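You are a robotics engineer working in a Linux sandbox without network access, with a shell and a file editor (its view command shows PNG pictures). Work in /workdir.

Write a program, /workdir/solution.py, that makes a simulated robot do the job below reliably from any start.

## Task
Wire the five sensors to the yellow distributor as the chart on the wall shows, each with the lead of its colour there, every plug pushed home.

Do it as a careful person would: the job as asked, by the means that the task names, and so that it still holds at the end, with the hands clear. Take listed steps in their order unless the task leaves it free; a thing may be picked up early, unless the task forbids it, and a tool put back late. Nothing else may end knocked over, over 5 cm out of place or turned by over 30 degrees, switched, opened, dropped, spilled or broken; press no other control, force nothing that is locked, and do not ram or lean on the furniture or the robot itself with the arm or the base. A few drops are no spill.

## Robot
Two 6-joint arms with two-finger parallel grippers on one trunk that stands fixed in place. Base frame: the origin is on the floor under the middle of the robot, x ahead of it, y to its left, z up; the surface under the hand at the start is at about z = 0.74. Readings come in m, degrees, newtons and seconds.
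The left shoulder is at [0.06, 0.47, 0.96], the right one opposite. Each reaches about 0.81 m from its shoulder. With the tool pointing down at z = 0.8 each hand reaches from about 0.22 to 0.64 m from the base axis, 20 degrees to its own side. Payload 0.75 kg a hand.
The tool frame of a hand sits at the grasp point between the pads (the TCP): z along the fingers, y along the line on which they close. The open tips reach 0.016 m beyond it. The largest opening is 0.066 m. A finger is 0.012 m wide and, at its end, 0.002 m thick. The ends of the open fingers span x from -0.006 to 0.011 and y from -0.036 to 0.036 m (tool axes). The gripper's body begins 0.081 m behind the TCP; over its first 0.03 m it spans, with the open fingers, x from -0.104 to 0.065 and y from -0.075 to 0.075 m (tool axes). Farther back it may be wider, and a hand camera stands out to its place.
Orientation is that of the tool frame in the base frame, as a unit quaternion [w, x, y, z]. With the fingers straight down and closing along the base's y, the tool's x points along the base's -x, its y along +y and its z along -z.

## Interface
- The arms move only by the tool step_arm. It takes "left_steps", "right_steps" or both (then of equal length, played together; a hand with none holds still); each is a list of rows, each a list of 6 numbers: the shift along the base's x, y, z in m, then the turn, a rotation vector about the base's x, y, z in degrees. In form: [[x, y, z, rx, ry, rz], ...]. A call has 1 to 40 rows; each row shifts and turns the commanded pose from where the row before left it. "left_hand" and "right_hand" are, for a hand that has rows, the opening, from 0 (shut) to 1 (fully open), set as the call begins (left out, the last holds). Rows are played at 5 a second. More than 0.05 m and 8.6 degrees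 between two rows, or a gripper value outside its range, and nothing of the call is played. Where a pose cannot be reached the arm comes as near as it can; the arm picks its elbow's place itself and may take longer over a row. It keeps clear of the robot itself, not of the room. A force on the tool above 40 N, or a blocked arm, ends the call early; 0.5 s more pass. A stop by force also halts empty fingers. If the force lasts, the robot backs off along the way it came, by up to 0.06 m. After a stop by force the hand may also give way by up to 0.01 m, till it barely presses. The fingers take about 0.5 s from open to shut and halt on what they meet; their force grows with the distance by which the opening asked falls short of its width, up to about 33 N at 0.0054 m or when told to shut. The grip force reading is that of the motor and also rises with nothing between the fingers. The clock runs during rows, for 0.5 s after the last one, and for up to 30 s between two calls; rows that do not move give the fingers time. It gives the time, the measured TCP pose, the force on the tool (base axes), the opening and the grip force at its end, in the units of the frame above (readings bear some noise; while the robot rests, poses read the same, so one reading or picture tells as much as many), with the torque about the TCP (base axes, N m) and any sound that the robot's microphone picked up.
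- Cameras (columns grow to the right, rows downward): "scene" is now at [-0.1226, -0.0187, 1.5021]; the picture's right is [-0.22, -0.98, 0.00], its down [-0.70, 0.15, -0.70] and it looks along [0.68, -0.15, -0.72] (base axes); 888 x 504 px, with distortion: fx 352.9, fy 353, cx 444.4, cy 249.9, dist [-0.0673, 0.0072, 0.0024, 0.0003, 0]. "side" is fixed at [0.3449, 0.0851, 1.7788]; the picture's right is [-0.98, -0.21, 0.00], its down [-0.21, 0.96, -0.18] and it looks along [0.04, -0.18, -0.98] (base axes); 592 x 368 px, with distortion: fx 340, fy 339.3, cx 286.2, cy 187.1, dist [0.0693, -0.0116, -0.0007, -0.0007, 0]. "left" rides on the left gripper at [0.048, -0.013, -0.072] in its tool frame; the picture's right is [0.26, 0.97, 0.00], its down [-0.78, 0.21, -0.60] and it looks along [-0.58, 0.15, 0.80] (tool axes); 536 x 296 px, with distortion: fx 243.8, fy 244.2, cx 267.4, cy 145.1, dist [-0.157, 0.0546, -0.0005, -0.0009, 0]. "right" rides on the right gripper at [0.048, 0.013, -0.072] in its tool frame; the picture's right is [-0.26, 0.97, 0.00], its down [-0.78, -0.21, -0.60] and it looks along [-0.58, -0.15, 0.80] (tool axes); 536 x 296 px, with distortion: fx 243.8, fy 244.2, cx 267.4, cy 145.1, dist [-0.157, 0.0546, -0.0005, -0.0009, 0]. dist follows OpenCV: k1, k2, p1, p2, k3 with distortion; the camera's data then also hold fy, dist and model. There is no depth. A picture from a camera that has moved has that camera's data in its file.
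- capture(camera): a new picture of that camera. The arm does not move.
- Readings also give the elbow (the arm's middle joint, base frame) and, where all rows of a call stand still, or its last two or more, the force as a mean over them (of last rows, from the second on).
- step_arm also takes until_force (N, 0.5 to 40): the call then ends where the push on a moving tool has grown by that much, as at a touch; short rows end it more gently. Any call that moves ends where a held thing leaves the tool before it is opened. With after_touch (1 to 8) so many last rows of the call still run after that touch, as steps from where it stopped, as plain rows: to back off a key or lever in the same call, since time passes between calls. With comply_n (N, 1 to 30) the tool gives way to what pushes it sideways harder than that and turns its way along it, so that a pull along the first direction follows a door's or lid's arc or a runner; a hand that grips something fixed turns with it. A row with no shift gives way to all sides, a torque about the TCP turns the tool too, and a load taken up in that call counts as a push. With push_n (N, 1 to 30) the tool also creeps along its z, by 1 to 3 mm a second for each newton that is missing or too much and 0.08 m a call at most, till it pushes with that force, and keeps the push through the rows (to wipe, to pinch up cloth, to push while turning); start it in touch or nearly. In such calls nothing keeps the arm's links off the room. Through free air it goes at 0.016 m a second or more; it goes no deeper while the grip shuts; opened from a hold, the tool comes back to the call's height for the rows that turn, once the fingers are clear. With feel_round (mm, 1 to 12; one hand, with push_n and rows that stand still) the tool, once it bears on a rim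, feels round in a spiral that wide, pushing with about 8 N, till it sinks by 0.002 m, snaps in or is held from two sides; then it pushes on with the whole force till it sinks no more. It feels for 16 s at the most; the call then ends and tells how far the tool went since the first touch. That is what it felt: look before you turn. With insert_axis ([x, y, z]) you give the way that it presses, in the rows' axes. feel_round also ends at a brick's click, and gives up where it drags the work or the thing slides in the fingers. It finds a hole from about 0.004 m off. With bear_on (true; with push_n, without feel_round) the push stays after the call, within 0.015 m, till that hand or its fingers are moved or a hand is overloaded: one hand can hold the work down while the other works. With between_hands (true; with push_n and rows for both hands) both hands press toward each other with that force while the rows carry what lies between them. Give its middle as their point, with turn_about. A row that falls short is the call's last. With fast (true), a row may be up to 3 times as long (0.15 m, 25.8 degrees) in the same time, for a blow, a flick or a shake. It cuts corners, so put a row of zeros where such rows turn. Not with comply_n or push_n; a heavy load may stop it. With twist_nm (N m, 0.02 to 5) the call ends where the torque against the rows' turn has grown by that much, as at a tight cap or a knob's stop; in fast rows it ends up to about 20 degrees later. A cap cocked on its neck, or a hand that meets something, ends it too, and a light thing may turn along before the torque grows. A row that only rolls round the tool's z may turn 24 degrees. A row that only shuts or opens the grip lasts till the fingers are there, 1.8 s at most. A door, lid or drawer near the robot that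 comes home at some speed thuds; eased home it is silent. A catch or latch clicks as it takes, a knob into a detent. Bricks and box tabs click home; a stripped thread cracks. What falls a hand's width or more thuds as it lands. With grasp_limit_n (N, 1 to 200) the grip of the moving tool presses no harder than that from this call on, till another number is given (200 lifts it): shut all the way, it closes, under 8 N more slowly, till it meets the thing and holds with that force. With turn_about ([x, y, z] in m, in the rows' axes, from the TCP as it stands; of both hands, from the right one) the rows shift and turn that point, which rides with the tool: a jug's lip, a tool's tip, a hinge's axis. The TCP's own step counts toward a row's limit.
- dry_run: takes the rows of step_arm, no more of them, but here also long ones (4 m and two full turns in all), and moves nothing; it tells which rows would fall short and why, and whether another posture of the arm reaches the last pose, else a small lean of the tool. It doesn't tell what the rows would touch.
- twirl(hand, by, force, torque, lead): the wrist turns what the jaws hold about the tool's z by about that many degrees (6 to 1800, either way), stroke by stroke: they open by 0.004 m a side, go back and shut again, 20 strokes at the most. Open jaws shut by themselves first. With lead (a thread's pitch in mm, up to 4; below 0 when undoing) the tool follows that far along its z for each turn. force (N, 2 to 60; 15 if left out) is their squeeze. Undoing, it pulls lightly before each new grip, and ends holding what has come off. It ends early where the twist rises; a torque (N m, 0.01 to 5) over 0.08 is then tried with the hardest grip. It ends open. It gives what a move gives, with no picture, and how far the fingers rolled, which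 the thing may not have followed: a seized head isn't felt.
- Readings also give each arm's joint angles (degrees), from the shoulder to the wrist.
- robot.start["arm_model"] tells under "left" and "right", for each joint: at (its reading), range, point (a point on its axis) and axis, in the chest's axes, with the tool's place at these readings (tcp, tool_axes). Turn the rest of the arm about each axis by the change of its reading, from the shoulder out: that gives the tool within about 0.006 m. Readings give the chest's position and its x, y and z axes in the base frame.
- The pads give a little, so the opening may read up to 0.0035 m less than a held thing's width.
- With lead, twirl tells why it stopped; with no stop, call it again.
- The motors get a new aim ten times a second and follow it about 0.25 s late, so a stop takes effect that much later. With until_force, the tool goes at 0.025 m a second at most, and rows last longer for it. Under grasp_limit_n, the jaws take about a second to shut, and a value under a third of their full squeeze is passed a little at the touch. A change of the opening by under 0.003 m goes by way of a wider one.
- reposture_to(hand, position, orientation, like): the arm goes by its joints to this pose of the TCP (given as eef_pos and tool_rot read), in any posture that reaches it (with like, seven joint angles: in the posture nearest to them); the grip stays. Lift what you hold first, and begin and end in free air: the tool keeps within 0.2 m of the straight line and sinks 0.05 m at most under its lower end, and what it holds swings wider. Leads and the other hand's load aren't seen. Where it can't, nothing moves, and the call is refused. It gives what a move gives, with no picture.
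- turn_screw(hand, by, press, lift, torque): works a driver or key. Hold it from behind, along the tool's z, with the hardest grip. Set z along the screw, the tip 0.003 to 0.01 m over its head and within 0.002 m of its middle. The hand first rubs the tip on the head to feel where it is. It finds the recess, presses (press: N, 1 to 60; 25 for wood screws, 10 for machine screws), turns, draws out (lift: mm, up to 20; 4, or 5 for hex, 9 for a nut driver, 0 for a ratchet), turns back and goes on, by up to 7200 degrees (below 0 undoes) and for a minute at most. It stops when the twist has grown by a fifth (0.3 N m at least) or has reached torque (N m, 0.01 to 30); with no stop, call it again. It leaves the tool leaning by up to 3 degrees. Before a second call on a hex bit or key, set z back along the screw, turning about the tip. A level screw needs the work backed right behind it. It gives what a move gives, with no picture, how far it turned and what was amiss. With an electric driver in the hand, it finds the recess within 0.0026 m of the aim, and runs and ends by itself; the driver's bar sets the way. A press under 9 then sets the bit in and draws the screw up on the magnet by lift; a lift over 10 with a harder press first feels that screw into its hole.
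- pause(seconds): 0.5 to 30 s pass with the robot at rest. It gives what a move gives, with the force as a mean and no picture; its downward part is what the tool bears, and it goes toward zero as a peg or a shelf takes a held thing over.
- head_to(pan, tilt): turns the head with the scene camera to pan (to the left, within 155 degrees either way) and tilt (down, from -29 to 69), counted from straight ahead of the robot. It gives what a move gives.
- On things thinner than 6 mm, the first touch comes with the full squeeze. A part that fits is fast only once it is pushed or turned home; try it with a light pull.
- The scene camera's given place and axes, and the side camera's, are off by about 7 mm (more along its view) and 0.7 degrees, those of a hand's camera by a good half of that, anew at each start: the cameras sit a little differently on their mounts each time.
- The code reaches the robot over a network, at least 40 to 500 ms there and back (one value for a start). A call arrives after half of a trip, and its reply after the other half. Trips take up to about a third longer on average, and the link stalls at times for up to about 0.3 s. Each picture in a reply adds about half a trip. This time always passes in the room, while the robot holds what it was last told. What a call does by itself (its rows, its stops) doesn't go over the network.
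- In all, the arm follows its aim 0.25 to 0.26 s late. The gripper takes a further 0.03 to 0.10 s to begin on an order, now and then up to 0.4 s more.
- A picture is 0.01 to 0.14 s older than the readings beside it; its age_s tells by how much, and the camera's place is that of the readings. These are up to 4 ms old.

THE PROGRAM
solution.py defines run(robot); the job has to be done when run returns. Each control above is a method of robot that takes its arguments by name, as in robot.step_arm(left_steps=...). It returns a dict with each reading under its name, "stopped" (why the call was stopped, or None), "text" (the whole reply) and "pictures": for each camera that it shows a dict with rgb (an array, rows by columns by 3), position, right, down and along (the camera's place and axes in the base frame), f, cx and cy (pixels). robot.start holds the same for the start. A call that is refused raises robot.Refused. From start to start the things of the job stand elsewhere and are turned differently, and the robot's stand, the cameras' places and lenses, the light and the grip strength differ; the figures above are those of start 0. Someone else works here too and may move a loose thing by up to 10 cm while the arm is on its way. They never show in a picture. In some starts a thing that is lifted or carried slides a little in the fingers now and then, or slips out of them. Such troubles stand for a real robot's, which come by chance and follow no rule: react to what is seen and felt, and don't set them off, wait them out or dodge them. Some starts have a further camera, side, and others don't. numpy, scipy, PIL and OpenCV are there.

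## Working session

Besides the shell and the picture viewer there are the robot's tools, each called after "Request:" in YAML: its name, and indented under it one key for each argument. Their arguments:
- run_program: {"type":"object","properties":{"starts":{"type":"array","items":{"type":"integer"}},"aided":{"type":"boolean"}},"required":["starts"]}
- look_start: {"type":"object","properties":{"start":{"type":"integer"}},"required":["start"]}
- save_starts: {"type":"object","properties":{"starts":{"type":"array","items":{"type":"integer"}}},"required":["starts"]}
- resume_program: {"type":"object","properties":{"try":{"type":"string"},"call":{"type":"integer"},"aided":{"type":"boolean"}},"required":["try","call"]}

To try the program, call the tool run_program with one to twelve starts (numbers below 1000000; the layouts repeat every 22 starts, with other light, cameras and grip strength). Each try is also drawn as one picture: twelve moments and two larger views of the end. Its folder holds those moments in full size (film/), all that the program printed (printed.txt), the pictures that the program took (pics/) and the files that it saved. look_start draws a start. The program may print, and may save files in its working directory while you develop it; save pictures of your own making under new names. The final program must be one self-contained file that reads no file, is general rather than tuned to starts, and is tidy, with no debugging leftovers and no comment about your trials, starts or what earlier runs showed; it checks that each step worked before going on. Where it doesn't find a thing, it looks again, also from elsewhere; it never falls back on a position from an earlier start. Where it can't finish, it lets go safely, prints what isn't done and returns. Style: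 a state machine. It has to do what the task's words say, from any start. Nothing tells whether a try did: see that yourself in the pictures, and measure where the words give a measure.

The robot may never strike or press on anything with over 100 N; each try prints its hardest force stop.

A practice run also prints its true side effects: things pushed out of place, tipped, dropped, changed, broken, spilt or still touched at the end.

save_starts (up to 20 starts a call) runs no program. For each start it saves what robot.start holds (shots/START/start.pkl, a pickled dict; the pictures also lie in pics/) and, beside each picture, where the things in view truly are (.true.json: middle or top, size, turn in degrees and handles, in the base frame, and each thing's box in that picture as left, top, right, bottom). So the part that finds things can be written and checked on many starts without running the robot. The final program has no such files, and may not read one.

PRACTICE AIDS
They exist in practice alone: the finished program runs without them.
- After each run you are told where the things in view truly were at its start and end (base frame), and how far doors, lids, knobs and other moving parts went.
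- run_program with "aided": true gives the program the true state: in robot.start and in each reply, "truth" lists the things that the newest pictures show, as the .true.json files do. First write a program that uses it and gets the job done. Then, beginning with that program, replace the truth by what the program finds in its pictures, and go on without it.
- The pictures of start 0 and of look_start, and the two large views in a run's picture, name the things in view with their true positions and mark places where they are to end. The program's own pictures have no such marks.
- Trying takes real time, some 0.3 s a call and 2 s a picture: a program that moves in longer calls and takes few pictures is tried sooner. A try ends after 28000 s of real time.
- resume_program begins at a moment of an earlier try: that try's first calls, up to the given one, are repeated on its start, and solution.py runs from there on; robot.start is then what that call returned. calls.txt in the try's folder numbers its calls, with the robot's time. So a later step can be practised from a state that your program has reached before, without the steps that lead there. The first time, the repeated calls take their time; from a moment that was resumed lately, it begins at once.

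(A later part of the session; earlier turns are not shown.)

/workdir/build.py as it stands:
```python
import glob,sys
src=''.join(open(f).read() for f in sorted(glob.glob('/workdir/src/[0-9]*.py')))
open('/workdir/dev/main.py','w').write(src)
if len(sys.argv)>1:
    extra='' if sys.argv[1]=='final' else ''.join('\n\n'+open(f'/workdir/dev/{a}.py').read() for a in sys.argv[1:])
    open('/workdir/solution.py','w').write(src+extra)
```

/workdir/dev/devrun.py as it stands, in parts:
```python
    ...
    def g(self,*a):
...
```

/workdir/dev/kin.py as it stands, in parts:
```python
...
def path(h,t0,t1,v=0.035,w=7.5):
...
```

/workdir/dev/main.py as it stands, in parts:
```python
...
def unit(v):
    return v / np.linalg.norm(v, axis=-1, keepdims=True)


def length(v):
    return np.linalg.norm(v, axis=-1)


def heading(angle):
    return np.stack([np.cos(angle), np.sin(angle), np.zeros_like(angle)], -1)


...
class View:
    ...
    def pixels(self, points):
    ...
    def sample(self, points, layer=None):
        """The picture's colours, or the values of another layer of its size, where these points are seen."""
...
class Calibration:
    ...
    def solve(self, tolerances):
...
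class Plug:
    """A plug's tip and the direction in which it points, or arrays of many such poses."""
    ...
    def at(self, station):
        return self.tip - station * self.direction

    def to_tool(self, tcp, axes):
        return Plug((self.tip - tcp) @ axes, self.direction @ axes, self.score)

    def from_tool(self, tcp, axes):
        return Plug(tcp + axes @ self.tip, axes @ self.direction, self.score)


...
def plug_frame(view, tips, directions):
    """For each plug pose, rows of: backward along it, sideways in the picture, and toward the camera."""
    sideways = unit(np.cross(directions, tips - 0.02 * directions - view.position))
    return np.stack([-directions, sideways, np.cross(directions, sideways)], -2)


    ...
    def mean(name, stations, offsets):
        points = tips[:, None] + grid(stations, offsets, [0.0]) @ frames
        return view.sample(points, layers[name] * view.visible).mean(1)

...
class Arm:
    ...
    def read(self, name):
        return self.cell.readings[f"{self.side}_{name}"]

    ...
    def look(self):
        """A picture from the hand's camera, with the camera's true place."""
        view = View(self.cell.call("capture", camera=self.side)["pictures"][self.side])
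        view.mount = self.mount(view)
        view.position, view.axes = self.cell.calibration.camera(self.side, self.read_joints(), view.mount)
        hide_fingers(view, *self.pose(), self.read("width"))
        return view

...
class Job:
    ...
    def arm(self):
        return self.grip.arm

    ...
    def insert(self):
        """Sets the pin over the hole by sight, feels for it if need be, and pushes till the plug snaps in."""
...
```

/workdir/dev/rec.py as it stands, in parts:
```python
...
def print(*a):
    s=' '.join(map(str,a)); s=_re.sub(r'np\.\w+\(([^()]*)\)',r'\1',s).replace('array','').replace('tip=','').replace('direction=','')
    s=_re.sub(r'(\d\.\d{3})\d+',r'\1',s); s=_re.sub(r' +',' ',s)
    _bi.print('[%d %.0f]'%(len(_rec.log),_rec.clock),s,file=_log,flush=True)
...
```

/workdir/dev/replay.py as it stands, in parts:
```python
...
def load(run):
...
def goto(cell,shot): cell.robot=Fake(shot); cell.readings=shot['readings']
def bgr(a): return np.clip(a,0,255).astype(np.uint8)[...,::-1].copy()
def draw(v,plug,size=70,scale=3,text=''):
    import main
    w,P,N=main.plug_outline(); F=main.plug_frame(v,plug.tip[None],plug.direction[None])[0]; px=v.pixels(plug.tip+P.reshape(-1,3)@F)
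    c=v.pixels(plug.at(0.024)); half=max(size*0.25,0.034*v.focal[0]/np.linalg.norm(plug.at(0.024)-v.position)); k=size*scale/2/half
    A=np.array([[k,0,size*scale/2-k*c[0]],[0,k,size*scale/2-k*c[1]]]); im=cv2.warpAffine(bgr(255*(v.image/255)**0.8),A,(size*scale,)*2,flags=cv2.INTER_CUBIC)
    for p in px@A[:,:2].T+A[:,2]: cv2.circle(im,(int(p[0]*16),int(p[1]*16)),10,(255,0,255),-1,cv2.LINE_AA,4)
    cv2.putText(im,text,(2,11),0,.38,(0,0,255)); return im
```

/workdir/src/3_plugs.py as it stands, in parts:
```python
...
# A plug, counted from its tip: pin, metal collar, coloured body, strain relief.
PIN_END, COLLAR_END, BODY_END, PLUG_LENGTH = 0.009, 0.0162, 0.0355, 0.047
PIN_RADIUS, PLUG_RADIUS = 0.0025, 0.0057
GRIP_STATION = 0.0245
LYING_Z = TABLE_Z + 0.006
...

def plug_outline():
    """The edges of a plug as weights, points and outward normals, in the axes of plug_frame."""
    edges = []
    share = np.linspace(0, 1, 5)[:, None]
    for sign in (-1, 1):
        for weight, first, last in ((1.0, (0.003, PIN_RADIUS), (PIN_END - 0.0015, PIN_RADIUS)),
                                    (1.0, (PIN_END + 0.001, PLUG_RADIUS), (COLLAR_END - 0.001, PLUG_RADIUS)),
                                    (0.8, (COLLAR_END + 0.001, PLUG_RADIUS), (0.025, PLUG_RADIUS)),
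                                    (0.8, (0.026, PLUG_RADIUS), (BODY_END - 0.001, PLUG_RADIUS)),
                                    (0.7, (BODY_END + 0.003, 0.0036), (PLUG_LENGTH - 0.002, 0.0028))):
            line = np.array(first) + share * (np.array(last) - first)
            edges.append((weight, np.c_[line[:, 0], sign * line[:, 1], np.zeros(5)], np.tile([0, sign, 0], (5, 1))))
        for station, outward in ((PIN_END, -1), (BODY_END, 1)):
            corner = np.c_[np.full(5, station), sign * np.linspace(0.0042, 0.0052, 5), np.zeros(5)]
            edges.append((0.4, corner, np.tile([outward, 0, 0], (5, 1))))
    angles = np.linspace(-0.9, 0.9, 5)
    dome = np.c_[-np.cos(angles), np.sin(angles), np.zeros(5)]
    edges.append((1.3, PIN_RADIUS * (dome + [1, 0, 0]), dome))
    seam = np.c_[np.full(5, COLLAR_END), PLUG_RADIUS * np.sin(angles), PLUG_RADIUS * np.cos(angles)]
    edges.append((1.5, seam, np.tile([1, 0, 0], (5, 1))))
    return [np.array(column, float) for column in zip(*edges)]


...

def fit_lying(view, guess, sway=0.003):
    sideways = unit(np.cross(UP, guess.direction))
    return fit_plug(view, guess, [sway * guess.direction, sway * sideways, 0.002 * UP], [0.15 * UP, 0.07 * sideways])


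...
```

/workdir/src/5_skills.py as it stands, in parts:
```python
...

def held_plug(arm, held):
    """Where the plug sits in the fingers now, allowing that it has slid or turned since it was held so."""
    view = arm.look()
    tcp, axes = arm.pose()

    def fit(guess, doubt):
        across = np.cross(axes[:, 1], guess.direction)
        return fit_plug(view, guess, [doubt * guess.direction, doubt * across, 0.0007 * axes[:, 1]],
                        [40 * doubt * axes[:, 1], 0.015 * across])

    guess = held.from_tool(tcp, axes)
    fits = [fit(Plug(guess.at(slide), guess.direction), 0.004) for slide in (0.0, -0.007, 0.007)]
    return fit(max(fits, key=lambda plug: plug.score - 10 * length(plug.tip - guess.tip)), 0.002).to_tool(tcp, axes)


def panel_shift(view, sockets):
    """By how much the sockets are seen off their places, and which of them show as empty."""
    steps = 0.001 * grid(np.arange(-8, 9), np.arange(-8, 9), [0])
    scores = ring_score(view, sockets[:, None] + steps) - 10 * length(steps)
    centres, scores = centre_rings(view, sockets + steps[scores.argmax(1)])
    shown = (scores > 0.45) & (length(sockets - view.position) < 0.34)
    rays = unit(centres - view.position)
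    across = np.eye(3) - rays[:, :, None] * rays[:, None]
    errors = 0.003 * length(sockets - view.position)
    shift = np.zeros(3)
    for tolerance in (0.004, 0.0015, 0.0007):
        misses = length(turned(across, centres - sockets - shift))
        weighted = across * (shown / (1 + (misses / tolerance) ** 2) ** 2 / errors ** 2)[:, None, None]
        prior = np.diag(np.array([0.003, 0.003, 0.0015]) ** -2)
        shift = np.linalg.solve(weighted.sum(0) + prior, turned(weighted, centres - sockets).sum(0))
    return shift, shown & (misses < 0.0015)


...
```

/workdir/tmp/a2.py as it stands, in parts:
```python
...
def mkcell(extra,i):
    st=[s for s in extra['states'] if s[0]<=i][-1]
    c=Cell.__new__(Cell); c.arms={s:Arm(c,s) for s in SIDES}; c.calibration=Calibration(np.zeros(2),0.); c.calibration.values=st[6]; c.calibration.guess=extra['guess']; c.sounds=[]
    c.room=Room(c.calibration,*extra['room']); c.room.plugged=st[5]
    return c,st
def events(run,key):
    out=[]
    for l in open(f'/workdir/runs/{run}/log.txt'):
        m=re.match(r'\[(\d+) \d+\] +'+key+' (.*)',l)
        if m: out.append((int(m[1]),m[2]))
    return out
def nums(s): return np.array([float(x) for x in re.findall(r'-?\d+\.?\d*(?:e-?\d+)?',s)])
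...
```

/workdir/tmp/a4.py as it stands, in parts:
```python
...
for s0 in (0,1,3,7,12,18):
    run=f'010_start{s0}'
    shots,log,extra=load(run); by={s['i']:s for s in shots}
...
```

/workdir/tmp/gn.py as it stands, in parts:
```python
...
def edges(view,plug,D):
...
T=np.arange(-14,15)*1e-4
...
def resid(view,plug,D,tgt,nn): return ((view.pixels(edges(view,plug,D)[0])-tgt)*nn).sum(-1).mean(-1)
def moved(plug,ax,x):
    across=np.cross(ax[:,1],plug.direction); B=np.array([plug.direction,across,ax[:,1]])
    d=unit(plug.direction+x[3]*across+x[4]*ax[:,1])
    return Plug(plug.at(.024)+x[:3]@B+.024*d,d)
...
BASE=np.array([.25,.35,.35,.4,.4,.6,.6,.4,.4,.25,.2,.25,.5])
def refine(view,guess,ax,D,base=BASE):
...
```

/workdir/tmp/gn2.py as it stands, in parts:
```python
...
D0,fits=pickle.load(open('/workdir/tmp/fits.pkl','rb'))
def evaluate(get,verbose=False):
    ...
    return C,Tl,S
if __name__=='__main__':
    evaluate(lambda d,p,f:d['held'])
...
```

```bash
cd /workdir; export OMP_NUM_THREADS=1; cat > tmp/gn4.py <<'E'
import sys; sys.path.insert(0,'/workdir/tmp')
from gn2 import *
np.set_printoptions(precision=2)
def chi(r): return np.minimum((r/BASE)**2,9).sum()
def multi(p,f,D):
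    v=p['view']; g=f.from_tool(*p['pose']); ax=p['pose'][1]; ray=unit(g.at(.024)-v.position); out=[]
    for dd in (-.003,0,.003,.006):
        for tl in (-.12,0,.12):
            s=moved(Plug(g.tip+dd*ray,g.direction),ax,np.array([0,0,0,tl,0]))
            q,r,*_=refine(v,s,ax,D); out.append((chi(r),q))
    c,q=min(out,key=lambda o:o[0]); return c,q.to_tool(*p['pose'])
D=dict(D0); new=[]; chis=[]
for d,ff in zip(data,fits):
    row=[multi(p,f,D) for p,f in zip(d['pics'],ff)]; new.append([r[1] for r in row]); chis.append([r[0] for r in row])
print(np.percentile(sum(chis,[]),[10,25,50,75,90,95]))
for a,b in zip(fits,new): a[:]=b
evaluate(lambda d,p,f:f)
pickle.dump((D,new),open('/workdir/tmp/fits.pkl','wb')); pickle.dump(chis,open('/workdir/tmp/chis.pkl','wb'))
E
time python tmp/gn4.py
cat > tmp/gn5.py <<'E'
import sys; sys.path.insert(0,'/workdir/tmp')
from gn2 import *
np.set_printoptions(precision=2)
chis=pickle.load(open('/workdir/tmp/chis.pkl','rb'))
good=[(d,p,f) for d,ff,cc in zip(data,fits,chis) for p,f,c in zip(d['pics'],ff,cc) if c<16]
print(len(good))
def calib(D,keys,its=3):
    for it in range(its):
        A=np.zeros((len(keys),)*2); b=np.zeros(len(keys)); R=[]
        for d,p,f in good:
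            v=p['view']; f,r,w,st,(tgt,nn,J,H)=refine(v,f.from_tool(*p['pose']),p['pose'][1],D); R.append(r)
            r0=resid(v,f,D,tgt,nn); K=np.stack([resid(v,f,{**D,k:D[k]+.01},tgt,nn)-r0 for k in keys],-1)/.01
            W=np.diag(w); M=W-W@J@np.linalg.solve(H-np.eye(5)*.99,J.T@W); A+=K.T@M@K; b+=K.T@M@r0
        for k,e in zip(keys,-np.linalg.solve(A+np.eye(len(keys))*3,b)): D[k]+=e
    R=np.array(R); print({k:round(float(v),2) for k,v in D.items()},np.minimum((R/BASE)**2,9).sum(1).mean()); print(1.48*np.median(np.abs(R),0))
    return D
for s3,s5 in ((35.6,47.8),(35.6,47.5),(35.2,47.3),(35.3,47),(36,48)):
    D=calib({**D0,'s3':s3,'s5':s5},['rp','s1','rc','s2','rb','r4'])
    evaluate(lambda d,p,f:refine(p['view'],f.from_tool(*p['pose']),p['pose'][1],D)[0].to_tool(*p['pose']))
E
time python tmp/gn5.py
```

```text
[ 3.55  4.6   6.98 14.75 21.02 23.74]
centre 32 [ 0.71 -0.14  1.02] [0.54 0.44 0.41] | seat 36 [  2.29  -0.41 -11.  ] [1.25 0.6  0.64] | rep 0.48 1.88 | tilt bias -0.25 1.89
141
{'rp': 2.64, 's1': 9.58, 'rc': 6.15, 's2': 16.51, 'rb': 5.88, 's3': 35.6, 'r4': 4.19, 'r5': 2.75, 's5': 47.8} 6.589599392692206
[0.06 0.18 0.22 0.14 0.2  0.31 0.45 0.15 0.11 0.17 0.08 0.08 0.2 ]
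centre 32 [ 0.8  -0.17  1.04] [0.48 0.46 0.46] | seat 36 [  2.56  -0.31 -11.04] [1.41 0.64 0.65] | rep 0.46 1.92 | tilt bias -0.25 1.90
{'rp': 2.63, 's1': 9.69, 'rc': 6.1, 's2': 16.62, 'rb': 5.81, 's3': 35.6, 'r4': 4.03, 'r5': 2.75, 's5': 47.5} 6.6362019053879715
[0.06 0.2  0.22 0.16 0.2  0.3  0.41 0.12 0.11 0.18 0.08 0.09 0.17]
centre 32 [-0.19 -0.06  1.21] [0.52 0.44 0.38] | seat 36 [  2.09  -0.24 -10.86] [1.39 0.66 0.47] | rep 0.51 1.89 | tilt bias 0.75 1.89
{'rp': 2.62, 's1': 9.46, 'rc': 6.09, 's2': 16.31, 'rb': 5.84, 's3': 35.2, 'r4': 4.01, 'r5': 2.75, 's5': 47.3} 6.571340160110345
[0.05 0.17 0.24 0.15 0.21 0.35 0.42 0.13 0.11 0.14 0.08 0.09 0.16]
centre 32 [-0.07 -0.08  1.46] [0.49 0.43 0.42] | seat 36 [  1.56  -0.25 -10.66] [1.46 0.59 0.51] | rep 0.46 1.93 | tilt bias -0.5 1.85
{'rp': 2.6, 's1': 9.65, 'rc': 6.04, 's2': 16.51, 'rb': 5.76, 's3': 35.3, 'r4': 3.84, 'r5': 2.75, 's5': 47.0} 6.977577281762498
[0.06 0.19 0.22 0.15 0.2  0.3  0.37 0.11 0.13 0.16 0.09 0.08 0.23]
centre 32 [-1.24 -0.05  1.62] [0.49 0.47 0.33] | seat 36 [  1.17  -0.24 -10.45] [1.41 0.51 0.44] | rep 0.48 1.80 | tilt bias 1.0 1.83
{'rp': 2.65, 's1': 9.82, 'rc': 6.16, 's2': 16.82, 'rb': 5.85, 's3': 36.0, 'r4': 4.2, 'r5': 2.75, 's5': 48.0} 6.6913379694149215
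[0.06 0.2  0.21 0.19 0.23 0.26 0.41 0.12 0.11 0.17 0.08 0.1  0.15]
centre 32 [ 0.64 -0.15  0.78] [0.47 0.49 0.41] | seat 36 [  2.87  -0.47 -11.24] [1.18 0.59 0.61] | rep 0.48 1.95 | tilt bias 1.0 1.84
real	0m45.102s
user	0m43.645s
sys	0m0.594s

real	1m9.108s
user	1m7.421s
sys	0m0.338s
```

```bash
cd /workdir; export OMP_NUM_THREADS=1; cat > tmp/cem.py <<'E'
import sys; sys.path.insert(0,'/workdir/tmp')
from gn2 import *
import time
np.set_printoptions(precision=2)
chis=pickle.load(open('/workdir/tmp/chis.pkl','rb'))
DD=dict(rp=2.62,s1=9.55,rc=6.1,s2=16.45,rb=5.83,s3=35.4,r4=4.03,r5=2.75,s5=47.4)
W=np.array([1.5,.7,.7,.6,.6,.4,.4,.7,.7,1,1.3,1.2,.6])
def fit2(view,guess,shifts,turns,prior=0.02,W=W,c=.12,counts=(3000,1000,600,400,300,300,200,200),mode=0):
    P,N=edges(view,guess,DD); F=plug_frame(view,guess.tip[None],guess.direction[None])[0]
    points,normals=(P-guess.tip)@F.T,N@F.T
    shading=np.log(cv2.GaussianBlur(view.image,(0,0),0.6)+25) if mode<2 else cv2.GaussianBlur(view.image,(0,0),0.6)/120
    pixel=length(guess.tip-view.position)/view.focal[0]; shifts,turns=np.array(shifts),np.array(turns)
    def poses(values):
        directions=unit(guess.direction+np.cross(values[:,len(shifts):]@turns,guess.direction))
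        return guess.at(0.024)+values[:,:len(shifts)]@shifts+0.024*directions,directions
    def contrast(values,reach):
        tips,directions=poses(values); frames=plug_frame(view,tips,directions)[:,None]
        inner,outer=(view.sample(tips[:,None,None]+(points+step*normals)@frames,shading) for step in (-reach,reach))
        if mode%2==0: return np.log1p(length((inner-outer).mean(2))/c)@W/W.sum()
        return np.log1p(length(inner-outer)/c).mean(2)@W/W.sum()
    random=np.random.default_rng(0); n=len(shifts)+len(turns)
    best=np.zeros((1,n)); spread=np.eye(n)
    for stage,count in enumerate(counts):
        values=np.concatenate([best,best[random.integers(len(best),size=count)]+random.standard_normal((count,n))@spread])
        scores=contrast(values,max(pixel,0.001*0.75**stage))-prior*(values**2).sum(1)/2
        best=values[np.argsort(-scores)[:30]]
        spread=0.6*np.linalg.cholesky(np.cov(best.T)+1e-5*np.eye(n)).T
    tips,directions=poses(best[:1]); return Plug(tips[0],directions[0],contrast(best[:1],pixel)[0])
ref=[(d,p,refine(p['view'],f.from_tool(*p['pose']),p['pose'][1],DD)[0],c) for d,ff,cc in zip(data,fits,chis) for p,f,c in zip(d['pics'],ff,cc)]
def test(**k):
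    E=[];t=time.time();X=[]
    for d,p,r,c in ref:
        tcp,axes=p['pose']; v=p['view']; guess=d['held'].from_tool(tcp,axes)
        def fit(guess,doubt):
            across=np.cross(axes[:,1],guess.direction); ray=unit(guess.at(.024)-v.position)
            return fit2(v,guess,[doubt*guess.direction,doubt*ray,0.0007*axes[:,1]],[40*doubt*axes[:,1],0.015*across],**k)
        f=fit(guess,.004); 
        e=(f.tip-r.tip)@heading(np.radians(d['az']))*1e3
        q,rr,*_=refine(v,f,axes,DD); X.append(np.minimum((rr/BASE)**2,9).sum())
        if c<16: E.append(e)
    E=np.array(E); print(k,'bias %.2f mad %.2f p90 %.2f >2mm %d'%(np.median(E),1.48*np.median(abs(E-np.median(E))),np.percentile(abs(E),90),(abs(E)>2).sum()),np.percentile(X,[50,75,90]),'%.2fs'%((time.time()-t)/len(ref)),flush=True)
if __name__=='__main__':
    for m in range(4): test(mode=m)
E
time python tmp/cem.py
```

```text
{'mode': 0} bias 0.10 mad 0.35 p90 1.32 >2mm 11 [ 6.29 13.28 22.73] 0.10s
{'mode': 1} bias 0.13 mad 0.27 p90 0.71 >2mm 4 [ 5.86 12.93 21.99] 0.10s
{'mode': 2} bias -0.28 mad 0.31 p90 2.43 >2mm 16 [ 6.28 14.34 30.58] 0.11s
{'mode': 3} bias -0.26 mad 0.26 p90 0.93 >2mm 4 [ 6.11 12.5  21.48] 0.11s
real	1m18.029s
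user	1m6.711s
sys	0m12.937s
```

```bash
cd /workdir; export OMP_NUM_THREADS=1; cp -r src tmp/src_v2; python - <<'E'
import re
p='src/3_plugs.py'; s=open(p).read()
s=s.replace('''PIN_END, COLLAR_END, BODY_END, PLUG_LENGTH = 0.009, 0.0162, 0.0355, 0.047
PIN_RADIUS, PLUG_RADIUS = 0.0025, 0.0057
''','''PIN_END, COLLAR_END, BODY_END, PLUG_LENGTH = 0.00955, 0.01645, 0.0354, 0.0474
PIN_RADIUS, COLLAR_RADIUS, BODY_RADIUS = 0.00262, 0.0061, 0.00583
''')
a=s.index('def plug_outline():'); b=s.index('def fit_lying(')
s=s[:a]+'''def plug_outline(view, plug):
    """The edges that a plug shows from about this side as weights, points and normals, in the axes of plug_frame."""
    share = np.linspace(0, 1, 6)[:, None]
    front = 1.8 * share - 0.9
    flanks = np.array([[-1.6], [-1.5], [-1.2], [1.2], [1.5], [1.6]])
    backward, sideways, toward = np.eye(3)
    sight = unit(plug_frame(view, plug.tip, plug.direction) @ (view.position - plug.tip))
    dome = np.cos(front) * np.cross(sight, sideways) + np.sin(front) * sideways
    edges = [(1.5, PIN_RADIUS * (backward + dome), dome)]
    for weight, first, last in ((0.7, (0.003, PIN_RADIUS), (0.0062, PIN_RADIUS)),
                                (0.6, (PIN_END + 0.001, COLLAR_RADIUS), (COLLAR_END - 0.001, COLLAR_RADIUS)),
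                                (0.4, (COLLAR_END + 0.002, BODY_RADIUS), (BODY_END - 0.001, BODY_RADIUS)),
                                (0.7, (0.039, 0.004), (0.046, 0.00275))):
        stations, radii = np.hsplit(first + share * np.subtract(last, first), 2)
        edges += [(weight, stations * backward + radii * side, np.tile(side, (6, 1))) for side in (sideways, -sideways)]
    for weight, station, radius, angles in ((1.0, PIN_END, COLLAR_RADIUS, front), (1.3, COLLAR_END, BODY_RADIUS, front),
                                            (1.2, BODY_END, BODY_RADIUS, front), (0.6, PLUG_LENGTH, 0.0023, flanks)):
        arc = np.sin(angles) * sideways + np.cos(angles) * toward
        edges.append((weight, station * backward + radius * arc, np.tile(backward, (6, 1))))
    return [np.array(column) for column in zip(*edges)]


def fit_plug(view, guess, shifts, turns):
    """Lays the plug's outline on the edges in the picture.

    The plug may leave the guess by the given shifts and by turns about its body, each a vector whose length is the
    likely size of that error.
    """
    weights, points, normals = plug_outline(view, guess)
    shading = np.log(cv2.GaussianBlur(view.image, (0, 0), 0.6) + 25)
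    pixel = length(guess.tip - view.position) / view.focal[0]
    shifts, turns = np.array(shifts), np.array(turns)

    def poses(values):
        directions = unit(guess.direction + np.cross(values[:, len(shifts):] @ turns, guess.direction))
        return guess.at(GRIP_STATION) + values[:, :len(shifts)] @ shifts + GRIP_STATION * directions, directions

    def contrast(values, reach):
        tips, directions = poses(values)
        frames = plug_frame(view, tips, directions)[:, None]
        inner, outer = (view.sample(tips[:, None, None] + (points + step * normals) @ frames, shading)
                        for step in (-reach, reach))
        return np.log1p(length(inner - outer) / 0.12).mean(2) @ weights / weights.sum()

    random = np.random.default_rng(0)
    spread = np.eye(len(shifts) + len(turns))
    best = np.zeros((1, len(spread)))
    for stage, count in enumerate([3000, 1000, 600, 400, 300, 300, 200, 200]):
        steps = random.standard_normal((count, len(spread))) @ spread
        values = np.concatenate([best, best[random.integers(len(best), size=count)] + steps])
        scores = contrast(values, max(pixel, 0.001 * 0.75 ** stage)) - 0.01 * (values ** 2).sum(1)
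        best = values[np.argsort(-scores)[:30]]
        spread = 0.6 * np.linalg.cholesky(np.cov(best.T) + 1e-5 * np.eye(len(spread))).T
    tips, directions = poses(best[:1])
    return Plug(tips[0], directions[0], contrast(best[:1], pixel)[0])


'''+s[b:]
open(p,'w').write(s)
p='src/5_skills.py'; s=open(p).read()
a=s.index('def held_plug('); b=s.index('def panel_shift(')
s=s[:a]+'''def held_plug(arm, view, held):
    """Where the plug sits in the fingers now, allowing that it has slid or turned since it was held so."""
    tcp, axes = arm.pose()
    closing = axes[:, 1]

    def fit(guess, doubt):
        ray = unit(guess.at(GRIP_STATION) - view.position)
        return fit_plug(view, guess, [doubt * guess.direction, doubt * ray, 0.0007 * closing],
                        [40 * doubt * closing, 0.015 * np.cross(closing, guess.direction)])

    guess = held.from_tool(tcp, axes)
    fits = [fit(Plug(guess.at(slide), guess.direction), 0.004) for slide in (0.0, -0.007, 0.007)]
    return fit(max(fits, key=lambda plug: plug.score - 4 * length(plug.tip - guess.tip)), 0.002).to_tool(tcp, axes)


'''+s[b:]
open(p,'w').write(s)
s=open('dev/replay.py').read()
s=s.replace('main.plug_outline()','main.plug_outline(v,plug)'); open('dev/replay.py','w').write(s)
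E
python build.py; cat > tmp/h1.py <<'E'
import sys; sys.path.insert(0,'/workdir/tmp')
from cem import *
class A: 
    def pose(s): return s.p
a=A(); g=Plug(np.array([.0255,0,.0255]),unit(np.array([.77,0,.64])))
out=[]
for d,p,r,c in ref:
    a.p=p['pose']; f=held_plug(a,p['view'],g); w=f.from_tool(*a.p)
    out.append(((w.tip-r.tip)@heading(np.radians(d['az']))*1e3,c,f.score,w,p,d,f))
E=np.array([o[0] for o in out if o[1]<16]); print('bias %.2f mad %.2f p90 %.2f >2mm %d'%(np.median(E),1.48*np.median(abs(E-np.median(E))),np.percentile(abs(E),90),(abs(E)>2).sum()))
print(np.percentile([o[2] for o in out],[0,5,25,50,75])); print('tip',np.percentile([o[6].tip*1e3 for o in out],[10,50,90],axis=0),np.percentile([o[6].direction for o in out],[10,50,90],axis=0))
out.sort(key=lambda o:-abs(o[0]))
ims=[draw(o[4]['view'],o[3],size=110,scale=2,text='%d/%d e%.1f c%.0f s%.2f t%s/%.0f'%(o[5]['run'],o[4]['j'],o[0],o[1],o[2],(o[4]['truth'] or {}).get('tilt'),np.degrees(np.arccos(-o[3].direction[2])))) for o in out[:24]]
cv2.imwrite('/workdir/tmp/v.png',np.vstack([np.hstack(ims[k:k+6]) for k in range(0,len(ims),6)]))
T=np.array([(np.degrees(np.arccos(-o[3].direction[2])),o[4]['truth']['tilt']) for o in out if o[4]['truth'] and 'tilt' in o[4]['truth']]); print('tilt err',np.percentile(abs(T[:,0]-T[:,1]),[50,75,90,95]))
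E
time python tmp/h1.py
```

```text
bias 0.17 mad 0.31 p90 0.72 >2mm 3
[1.07 1.33 1.53 1.62 1.73]
tip [[18.35 -1.25 25.32]
 [20.97 -0.31 28.83]
 [24.09  0.61 31.47]] [[ 0.61 -0.01  0.56]
 [ 0.75 -0.    0.66]
 [ 0.83  0.01  0.79]]
tilt err [0.53 1.13 1.91 3.04]
real	1m26.434s
user	1m8.978s
sys	0m17.793s
```

View /workdir/tmp/v.png

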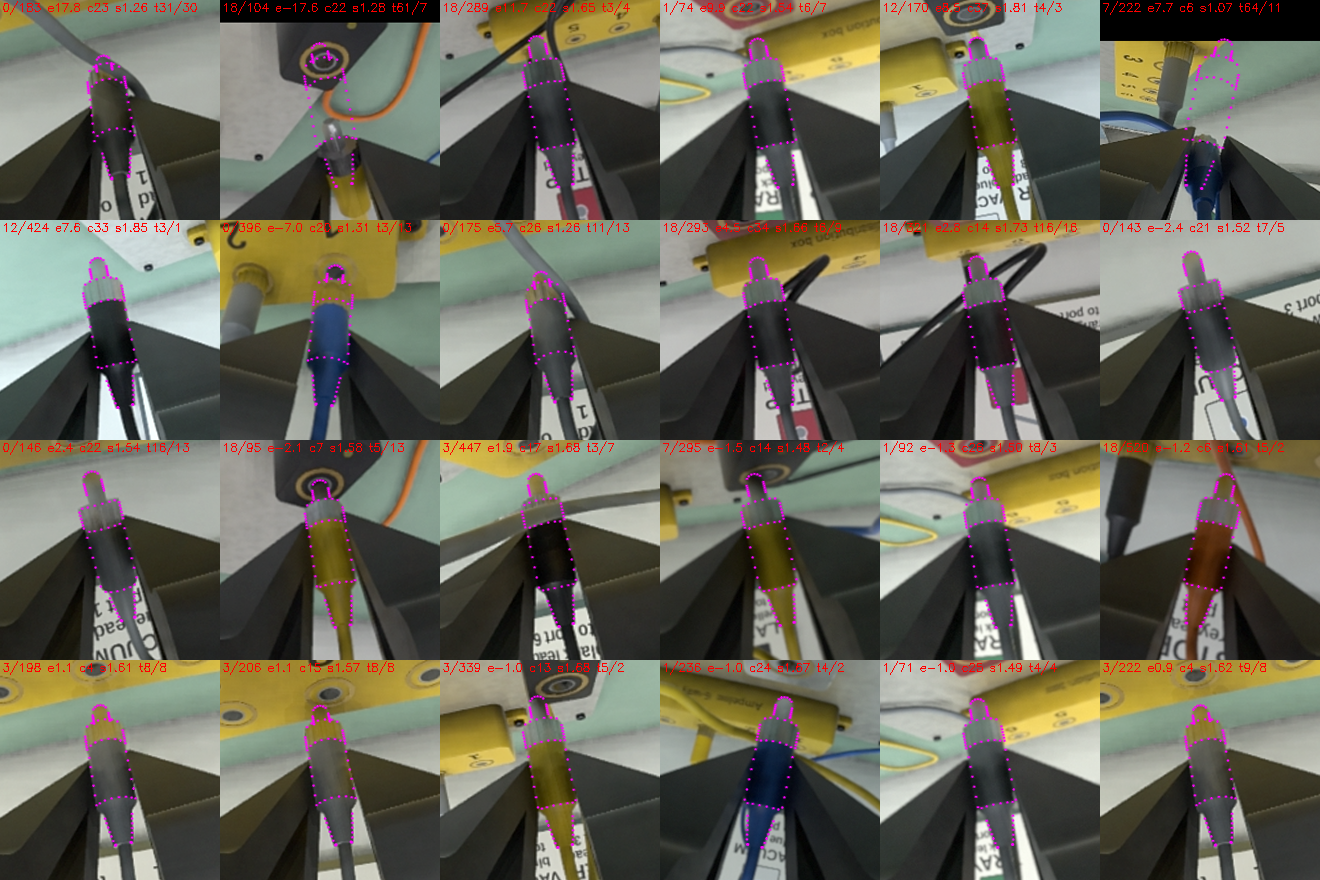

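```bash
cd /workdir; sed -i 's|if not l.startswith((.clock.,|if not l.startswith(("stops so far",'"'clock'"',|' dev/rec.py; grep -n "startswith" dev/rec.py; f(){ grep -v "stops so far" runs/010_start$1/log.txt | grep -v " depth \| options \|low look\|== plan\|== take\|width\|== calibrate\|== carry\|== insert\|the right went\|the left went\|\] \[ *0\.[0-9]* " | sed 's/Plug(//; s/ score=//; s/[()]//g' | cut -c1-150; }; f 7 | sed -n '20,175p'
```

```text
18:            x=' | '.join(l for l in r['text'].split('\n') if not l.startswith(("stops so far",'clock','left_','right_','chest','head pan','left joints','right joints')))
[89 218] reseat at [ 0.456, -0.252, 0.746], [ 0.866, -0.5 , 0. ],0.365
[95 231] near [0.76, 0.76, 0.77, 0.75, 0.76, 0.77]
[95 231] grip error [-0.537 1.031 -3.018] 20.919 -2.517
[96 234] carry 20.0 0.688 [ 4.813 7.617 -37.356 16.882 -14.189 117.447]
[105 275] == release grey 1 
[108 280]  truth [[0.484, 0.008, 0.786], 152.0, 3, [0.369, -0.104, 0.787], -89.0, 1]
[108 280] == choose grey 1 wall 278 cpu 10
[111 286] == find blue 7 
[113 291] seen [0.309 0.246] [[0.341, 0.283], 0.83, [0.317, 0.243], 0.83, [0.462, 0.205], 0.31, [0.421, 0.229], 0.24]
[113 291] take left [42. 0.] False [0.296, 0.256, 0.745], [-0.84 , 0.541, -0.037],0.910 carry
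[115 295] near [1.39, 0.61, 1.39, 0.67, 1.33, 0.8]
[120 303] near [1.3, 0.7, 1.31, 0.55, 1.15, 0.25]
[120 303] grip error [-0.347 0.878 -2.697] 0.887 2.832
[121 306] carry 0.0 1.0 [ -32.297 -10.33 5.785 69.848 -34.721 -108.953]
[121 306] landing [0.297, 0.21 , 0.746], [-0.375, 0.927, 0. ],1.959
[135 369] == release blue 7 
[138 374]  truth [[0.336, 0.169, 0.746], -134.0, 89, [0.369, 0.024, 0.789], -91.0, 2]
[138 374] == find blue 0 
[140 380] seen [0.306 0.187] [[0.341, 0.168], 0.79, [0.373, 0.132], 0.28, [0.355, 0.159], 0.17, [0.382, 0.126], 0.15]
[140 380] take left [25.21 0. ] False [0.323, 0.185, 0.744], [-0.723, 0.689, -0.048],0.900 reseat
[142 387] near [1.46, 0.94, 1.45, 0.94, 0.96, 0.0]
[146 394] near [1.41, 0.91, 1.42, 0.91]
[146 394] grip error [ 0.972 0.318 -2.462] 0.055 0.631
[147 397] == reseat blue 0 
[147 397] reseat at [0.3 , 0.22 , 0.746], [0., 1., 0.],0.110
[153 410] near [1.25, 0.47, 1.29, 0.61, 0.83, 0.1]
[153 410] grip error [ 1.205 -1.431 -3.621] 23.928 1.262
[154 413] carry -80.0 0.900 [ 25.784 -7.622 -0.495 -87.171 -49.15 75.312]
[155 418]  > heard: thud | stopped in row 23 left: the held thing left the tool
[155 418] Setback: the plug slipped out of the left hand.
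[155 418] == recover blue 0 
[161 432] == choose blue 0 wall 440 cpu 16
[163 433] == find blue 0 
[165 439] seen [0.359 0.136] [[0.364, 0.133], 0.91, [0.374, 0.125], 0.54, [0.38 , 0.118], 0.33, [0.444, 0.078], 0.18]
[165 439] take left [ 5.157 -27.502] False [0.349, 0.151, 0.745], [-0.642, 0.764, -0.064],0.658 reseat
[167 443] near [1.63, 0.95, 1.6, 0.95, 1.05, 0.2]
[172 452] near [1.66, 0.78, 1.55, 0.78, 1.12, 0.19]
[172 452] grip error [-0.721 0.3 -1.614] 26.635 -14.473
[173 455] == reseat blue 0 
[173 455] reseat at [0.351, 0.219, 0.746], [0.259, 0.966, 0. ],0.254
[179 467] near [1.28, 0.85, 1.36, 0.57, 0.76, 0.14]
[179 467] grip error [ 3.585 -1.922 -0.383] 24.893 2.309
[181 472] Setback: the left hand met something.
[181 472] == recover blue 0 
[187 486] == choose blue 0 wall 518 cpu 20
[189 487] == find blue 0 
[191 493] seen [0.338 0.198] [[0.343, 0.196], 0.89, [0.389, 0.129], 0.45, [0.449, 0.093], 0.34, [0.404, 0.121], 0.28]
[191 493] take left [25.21 0. ] False [0.337, 0.219, 0.747], [-0.252, 0.967, 0.029],0.898 reseat
[193 496] near [1.59, 0.92, 1.6, 0.92]
[198 505] near [1.55, 0.93, 1.55, 0.93]
[198 505] grip error [-1.172 0.503 -2.383] 0.655 1.755
[199 508] == reseat blue 0 
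[199 508] reseat at [0.264, 0.219, 0.746], [-0.259, 0.966, 0. ],-0.003
[206 521] near [1.32, 0.68, 1.37, 0.66, 0.81, 0.15]
[206 521] grip error [-2.935 -0.8 -5.172] 5.987 0.495
[207 524] carry -80.0 0.887 [ 24.356 -7.367 -0.323 -77.211 -52.263 84.794]
[222 572] == reseat blue 0 
[222 572] reseat at [ 0.264, -0.114, 0.746], [-0.259, -0.966, 0. ],-0.336
[230 594] near [0.56, 0.0, 0.89, 0.24]
[230 594] grip error [-24.187 -0.9 -1.429] 15.593 -3.276
[236 604] near [0.66, 0.0, 0.84, 0.18]
[236 604] grip error [-30.675 1.933 6.324] 20.935 0.348
[237 607] Setback: the left hand met something.
[237 607] == recover blue 0 
[243 621] == choose blue 0 wall 694 cpu 25
[245 622] == find blue 0 
[247 628] seen [ 0.291 -0.037] [[ 0.293, -0.038], 0.55, [ 0.315, -0.032], 0.49, [0.411, 0.081], 0.46, [ 0.325, -0.026], 0.34]
[247 628] take left [ 5.157 27.502] False [ 0.272, -0.046, 0.744], [-0.92 , -0.388, -0.054],0.886 reseat
[250 638] near [1.2, 0.82, 1.17, 0.81, 1.16, 0.07]
[254 645] near [1.28, 0.74, 1.24, 0.21, 0.75, 0.24]
[254 645] grip error [-0.901 -0.554 -2.726] 25.022 -15.830
[255 648] == reseat blue 0 
[255 648] reseat at [0.298, 0.212, 0.746], [-0.707, 0.707, 0. ],-0.399
[261 663] near [1.11, 0.1, 1.15, 0.1, 0.87, 0.09]
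[261 663] Setback: the blue plug is not where it was expected.
[261 663] == recover blue 0 
[264 672] == choose blue 0 wall 745 cpu 28
[266 674] == find yellow 6 
[268 679] seen [ 0.255 -0.213] [[ 0.263, -0.212], 0.68, [ 0.277, -0.168], 0.67, [ 0.313, -0.183], 0.34, [ 0.303, -0.177], 0.18]
[268 679] take right [42. 0.] False [ 0.241, -0.206, 0.746], [-0.954, 0.299, -0.011],0.898 carry
[270 683] near [1.15, 0.89, 1.15, 0.92, 0.91, 0.02]
[275 691] near [1.3, 0.73, 1.31, 0.72, 1.16, 0.27]
[275 691] grip error [-1.225 1.749 -2.171] 0.221 2.371
[276 694] carry 25.0 0.686 [ 39.361 6.962 -34.786 -94.525 -28.984 61.337]
[276 694] landing [ 0.249, -0.068, 0.746], [-0.616, -0.788, 0. ],1.947
[308 804] == release yellow 6 
[311 810]  truth [[0.298, -0.025, 0.746], -145.0, 88, [0.368, 0.087, 0.795], -62.0, 3]
[311 810] == find yellow 2 
[313 816] seen [ 0.264 -0.049] [[ 0.301, -0.024], 0.84, [ 0.315, -0.019], 0.45]
[313 816] take right [5.157 0. ] False [ 0.282, -0.037, 0.746], [-0.834, -0.552, 0.004],0.849 reseat
[315 822] near [1.18, 0.94, 1.18, 0.94, 0.94, 0.1]
[320 831] near [1.27, 0.96, 1.17, 0.96, 0.84, 0.38]
[320 831] grip error [ 0.461 -0.011 -0.996] 3.367 -8.747
[321 834] == reseat yellow 2 
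[321 834] reseat at [0.228, 0.081, 0.746], [-0.5 , 0.866, 0. ],-0.460
[322 836] Setback: the plug slipped out of the right hand.
[322 836] == recover yellow 2 
[328 850] == choose yellow 2 wall 921 cpu 33
[330 852] == find yellow 2 
[332 857] seen [ 0.303 -0.016] [[ 0.309, -0.014], 0.75, [ 0.321, -0.007], 0.42]
[332 857] take right [5.157 0. ] False [ 0.289, -0.026, 0.746], [-0.883, -0.469, -0.015],0.828 reseat
[334 861] near [1.17, 0.96, 1.15, 0.96, 1.01, 0.1]
[339 870] near [1.19, 0.96, 1.13, 0.96, 0.81, 0.27]
[339 870] grip error [ 0.418 0.033 -0.157] 0.942 -10.636
[340 873] == reseat yellow 2 
[340 873] reseat at [0.228, 0.066, 0.746], [-0.5 , 0.866, 0. ],-0.637
[347 890] near [0.91, 0.11, 1.35, 0.38, 0.78, 0.18]
[347 890] grip error [ 3.397 -3.336 2.453] 35.292 2.960
[353 901] near [1.34, 0.7, 1.35, 0.69, 1.15, 0.26]
[353 901] grip error [-3.573 -5.866 11.604] 1.359 4.081
[359 912] near [1.35, 0.91, 1.36, 0.91]
[359 912] grip error [-3.206 -2.904 12.655] 0.594 3.252
[360 915] Setback: the fingers missed the yellow plug.
[360 915] == recover yellow 2 
[366 929] == choose yellow 2 wall 1038 cpu 36
[368 930] == find yellow 2 
[370 937] seen [0.25 0.027] [[0.235, 0.044], 0.86, [ 0.408, -0.008], 0.3, [0.315, 0.017], 0.26, [0.25 , 0.039], 0.18]
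[370 937] take right [25.21 0. ] False [0.215, 0.052, 0.745], [-0.908, 0.417, -0.028],0.861 reseat
[373 948] near [1.41, 0.89, 1.4, 0.9]
[378 957] near [1.4, 0.94, 1.41, 0.95, 0.79, 0.1]
[378 957] grip error [ 0.058 -2.137 -1.503] 3.307 1.726
[379 960] == reseat yellow 2 
[379 960] reseat at [0.249, 0.144, 0.746], [-0.259, 0.966, 0. ],-0.922
[386 976] near [1.25, 0.45, 1.27, 0.51, 1.02, 0.08]
[386 976] grip error [-0.607 -3.662 10.423] 11.809 -1.873
[391 985] near [1.35, 0.0]
[391 985] Setback: the yellow plug is not where it was expected.
[391 985] == recover yellow 2 
[394 995] == choose yellow 2 wall 1122 cpu 39
[396 997] == find yellow 2 
[398 1002] seen [0.25 0.073] [[0.241, 0.1 ], 0.7, [0.255, 0.088], 0.18, [0.314, 0.039], 0.18, [0.263, 0.08 ], 0.14]
[398 1002] take right [25.21 0. ] False [0.222, 0.115, 0.747], [-0.744, 0.667, 0.026],0.866 reseat
[401 1012] near [1.31, 0.95, 1.29, 0.94]
[406 1021] near [1.57, 0.94, 1.58, 0.94, 0.89, 0.1]
[406 1021] grip error [ 0.533 -1.892 -3.186] 1.125 0.644
[407 1024] == reseat yellow 2 
[407 1024] reseat at [0.249, 0.069, 0.746], [-0.259, 0.966, 0. ],-0.640
[415 1040] near [1.16, 0.16, 1.32, 0.49, 1.18, 0.05]
[415 1040] grip error [ 4.894 -2.236 -1.159] 25.046 -1.832
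[421 1051] near [1.14, 0.17, 1.24, 0.44, 1.18, 0.17]
[421 1051] grip error [ 8.404 -9.371 8.551] 20.792 2.720
[427 1062] near [1.35, 0.93, 1.35, 0.92]
[427 1062] grip error [-3.314 -2.533 12.952] 2.051 3.533
[428 1065] Setback: the fingers missed the yellow plug.
[428 1065] == recover yellow 2 
[431 1074] == choose yellow 2 wall 1217 cpu 42
[433 1075] == find orange 8 
[435 1080] seen [0.269 0.148] [[0.277, 0.148], 0.95, [0.261, 0.124], 0.92, [0.347, 0.055], 0.33, [0.386, 0.051], 0.32]
[435 1080] take left [5.157 0. ] False [0.241, 0.138, 0.745], [-0.813, 0.581, -0.033],0.859 reseat
[437 1084] near [1.58, 0.94, 1.57, 0.94]
[441 1091] near [1.4, 0.91, 1.38, 0.92]
[441 1091] grip error [-0.468 -0.791 -0.854] 0.668 -6.909
[442 1093] == reseat orange 8 
[442 1093] reseat at [0.311, 0.309, 0.746], [-0.174, 0.985, 0. ],0.306
[450 1111] near [0.81, 0.0]
[450 1111] Setback: the orange plug is not where it was expected.
```

```bash
cd /workdir; export OMP_NUM_THREADS=1; cat > tmp/r1.py <<'E'
import sys; sys.path.insert(0,'/workdir/tmp')
from a2 import *
ims=[]
for s0 in (7,12,1,18,3,0):
    run=f'010_start{s0}'
    shots,log,extra=load(run); by={s['i']:s for s in shots}
    for i,t in events(run,'reseat at'):
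        s=next((s for s in shots if s['i']>i),None)
        st=[q for q in extra['states'] if q[0]<=s['i']][-1] if s else None
        if s is None or st[1]!='reseat': continue
        c,st=mkcell(extra,s['i']); goto(c,s); arm=c.arms[s['cam']]; v=arm.look(); h=nums(t); p=Plug(h[:3],unit(h[3:6]))
        im=bgr(255*(v.image/255)**.8); q=v.pixels(np.array([p.at(0),p.at(.047)])).astype(int); cv2.line(im,tuple(q[0]),tuple(q[1]),(255,0,255),1)
        im=im[:,120:420].copy(); cv2.putText(im,'%d/%d %s z%.0f'%(s0,s['i'],st[2],(arm.pose()[0]+arm.pose()[1]@[0,0,.016])[2]*1e3-740),(2,12),0,.5,(0,0,255)); ims.append(cv2.resize(im,None,fx=.87,fy=.87,interpolation=cv2.INTER_AREA))
print(len(ims)); ims=ims[:30]; ims+=[ims[0]*0]*(-len(ims)%6)
cv2.imwrite('/workdir/tmp/v.png',np.vstack([np.hstack(ims[k:k+6]) for k in range(0,len(ims),6)]))
E
python tmp/r1.py
```

```text
34
```

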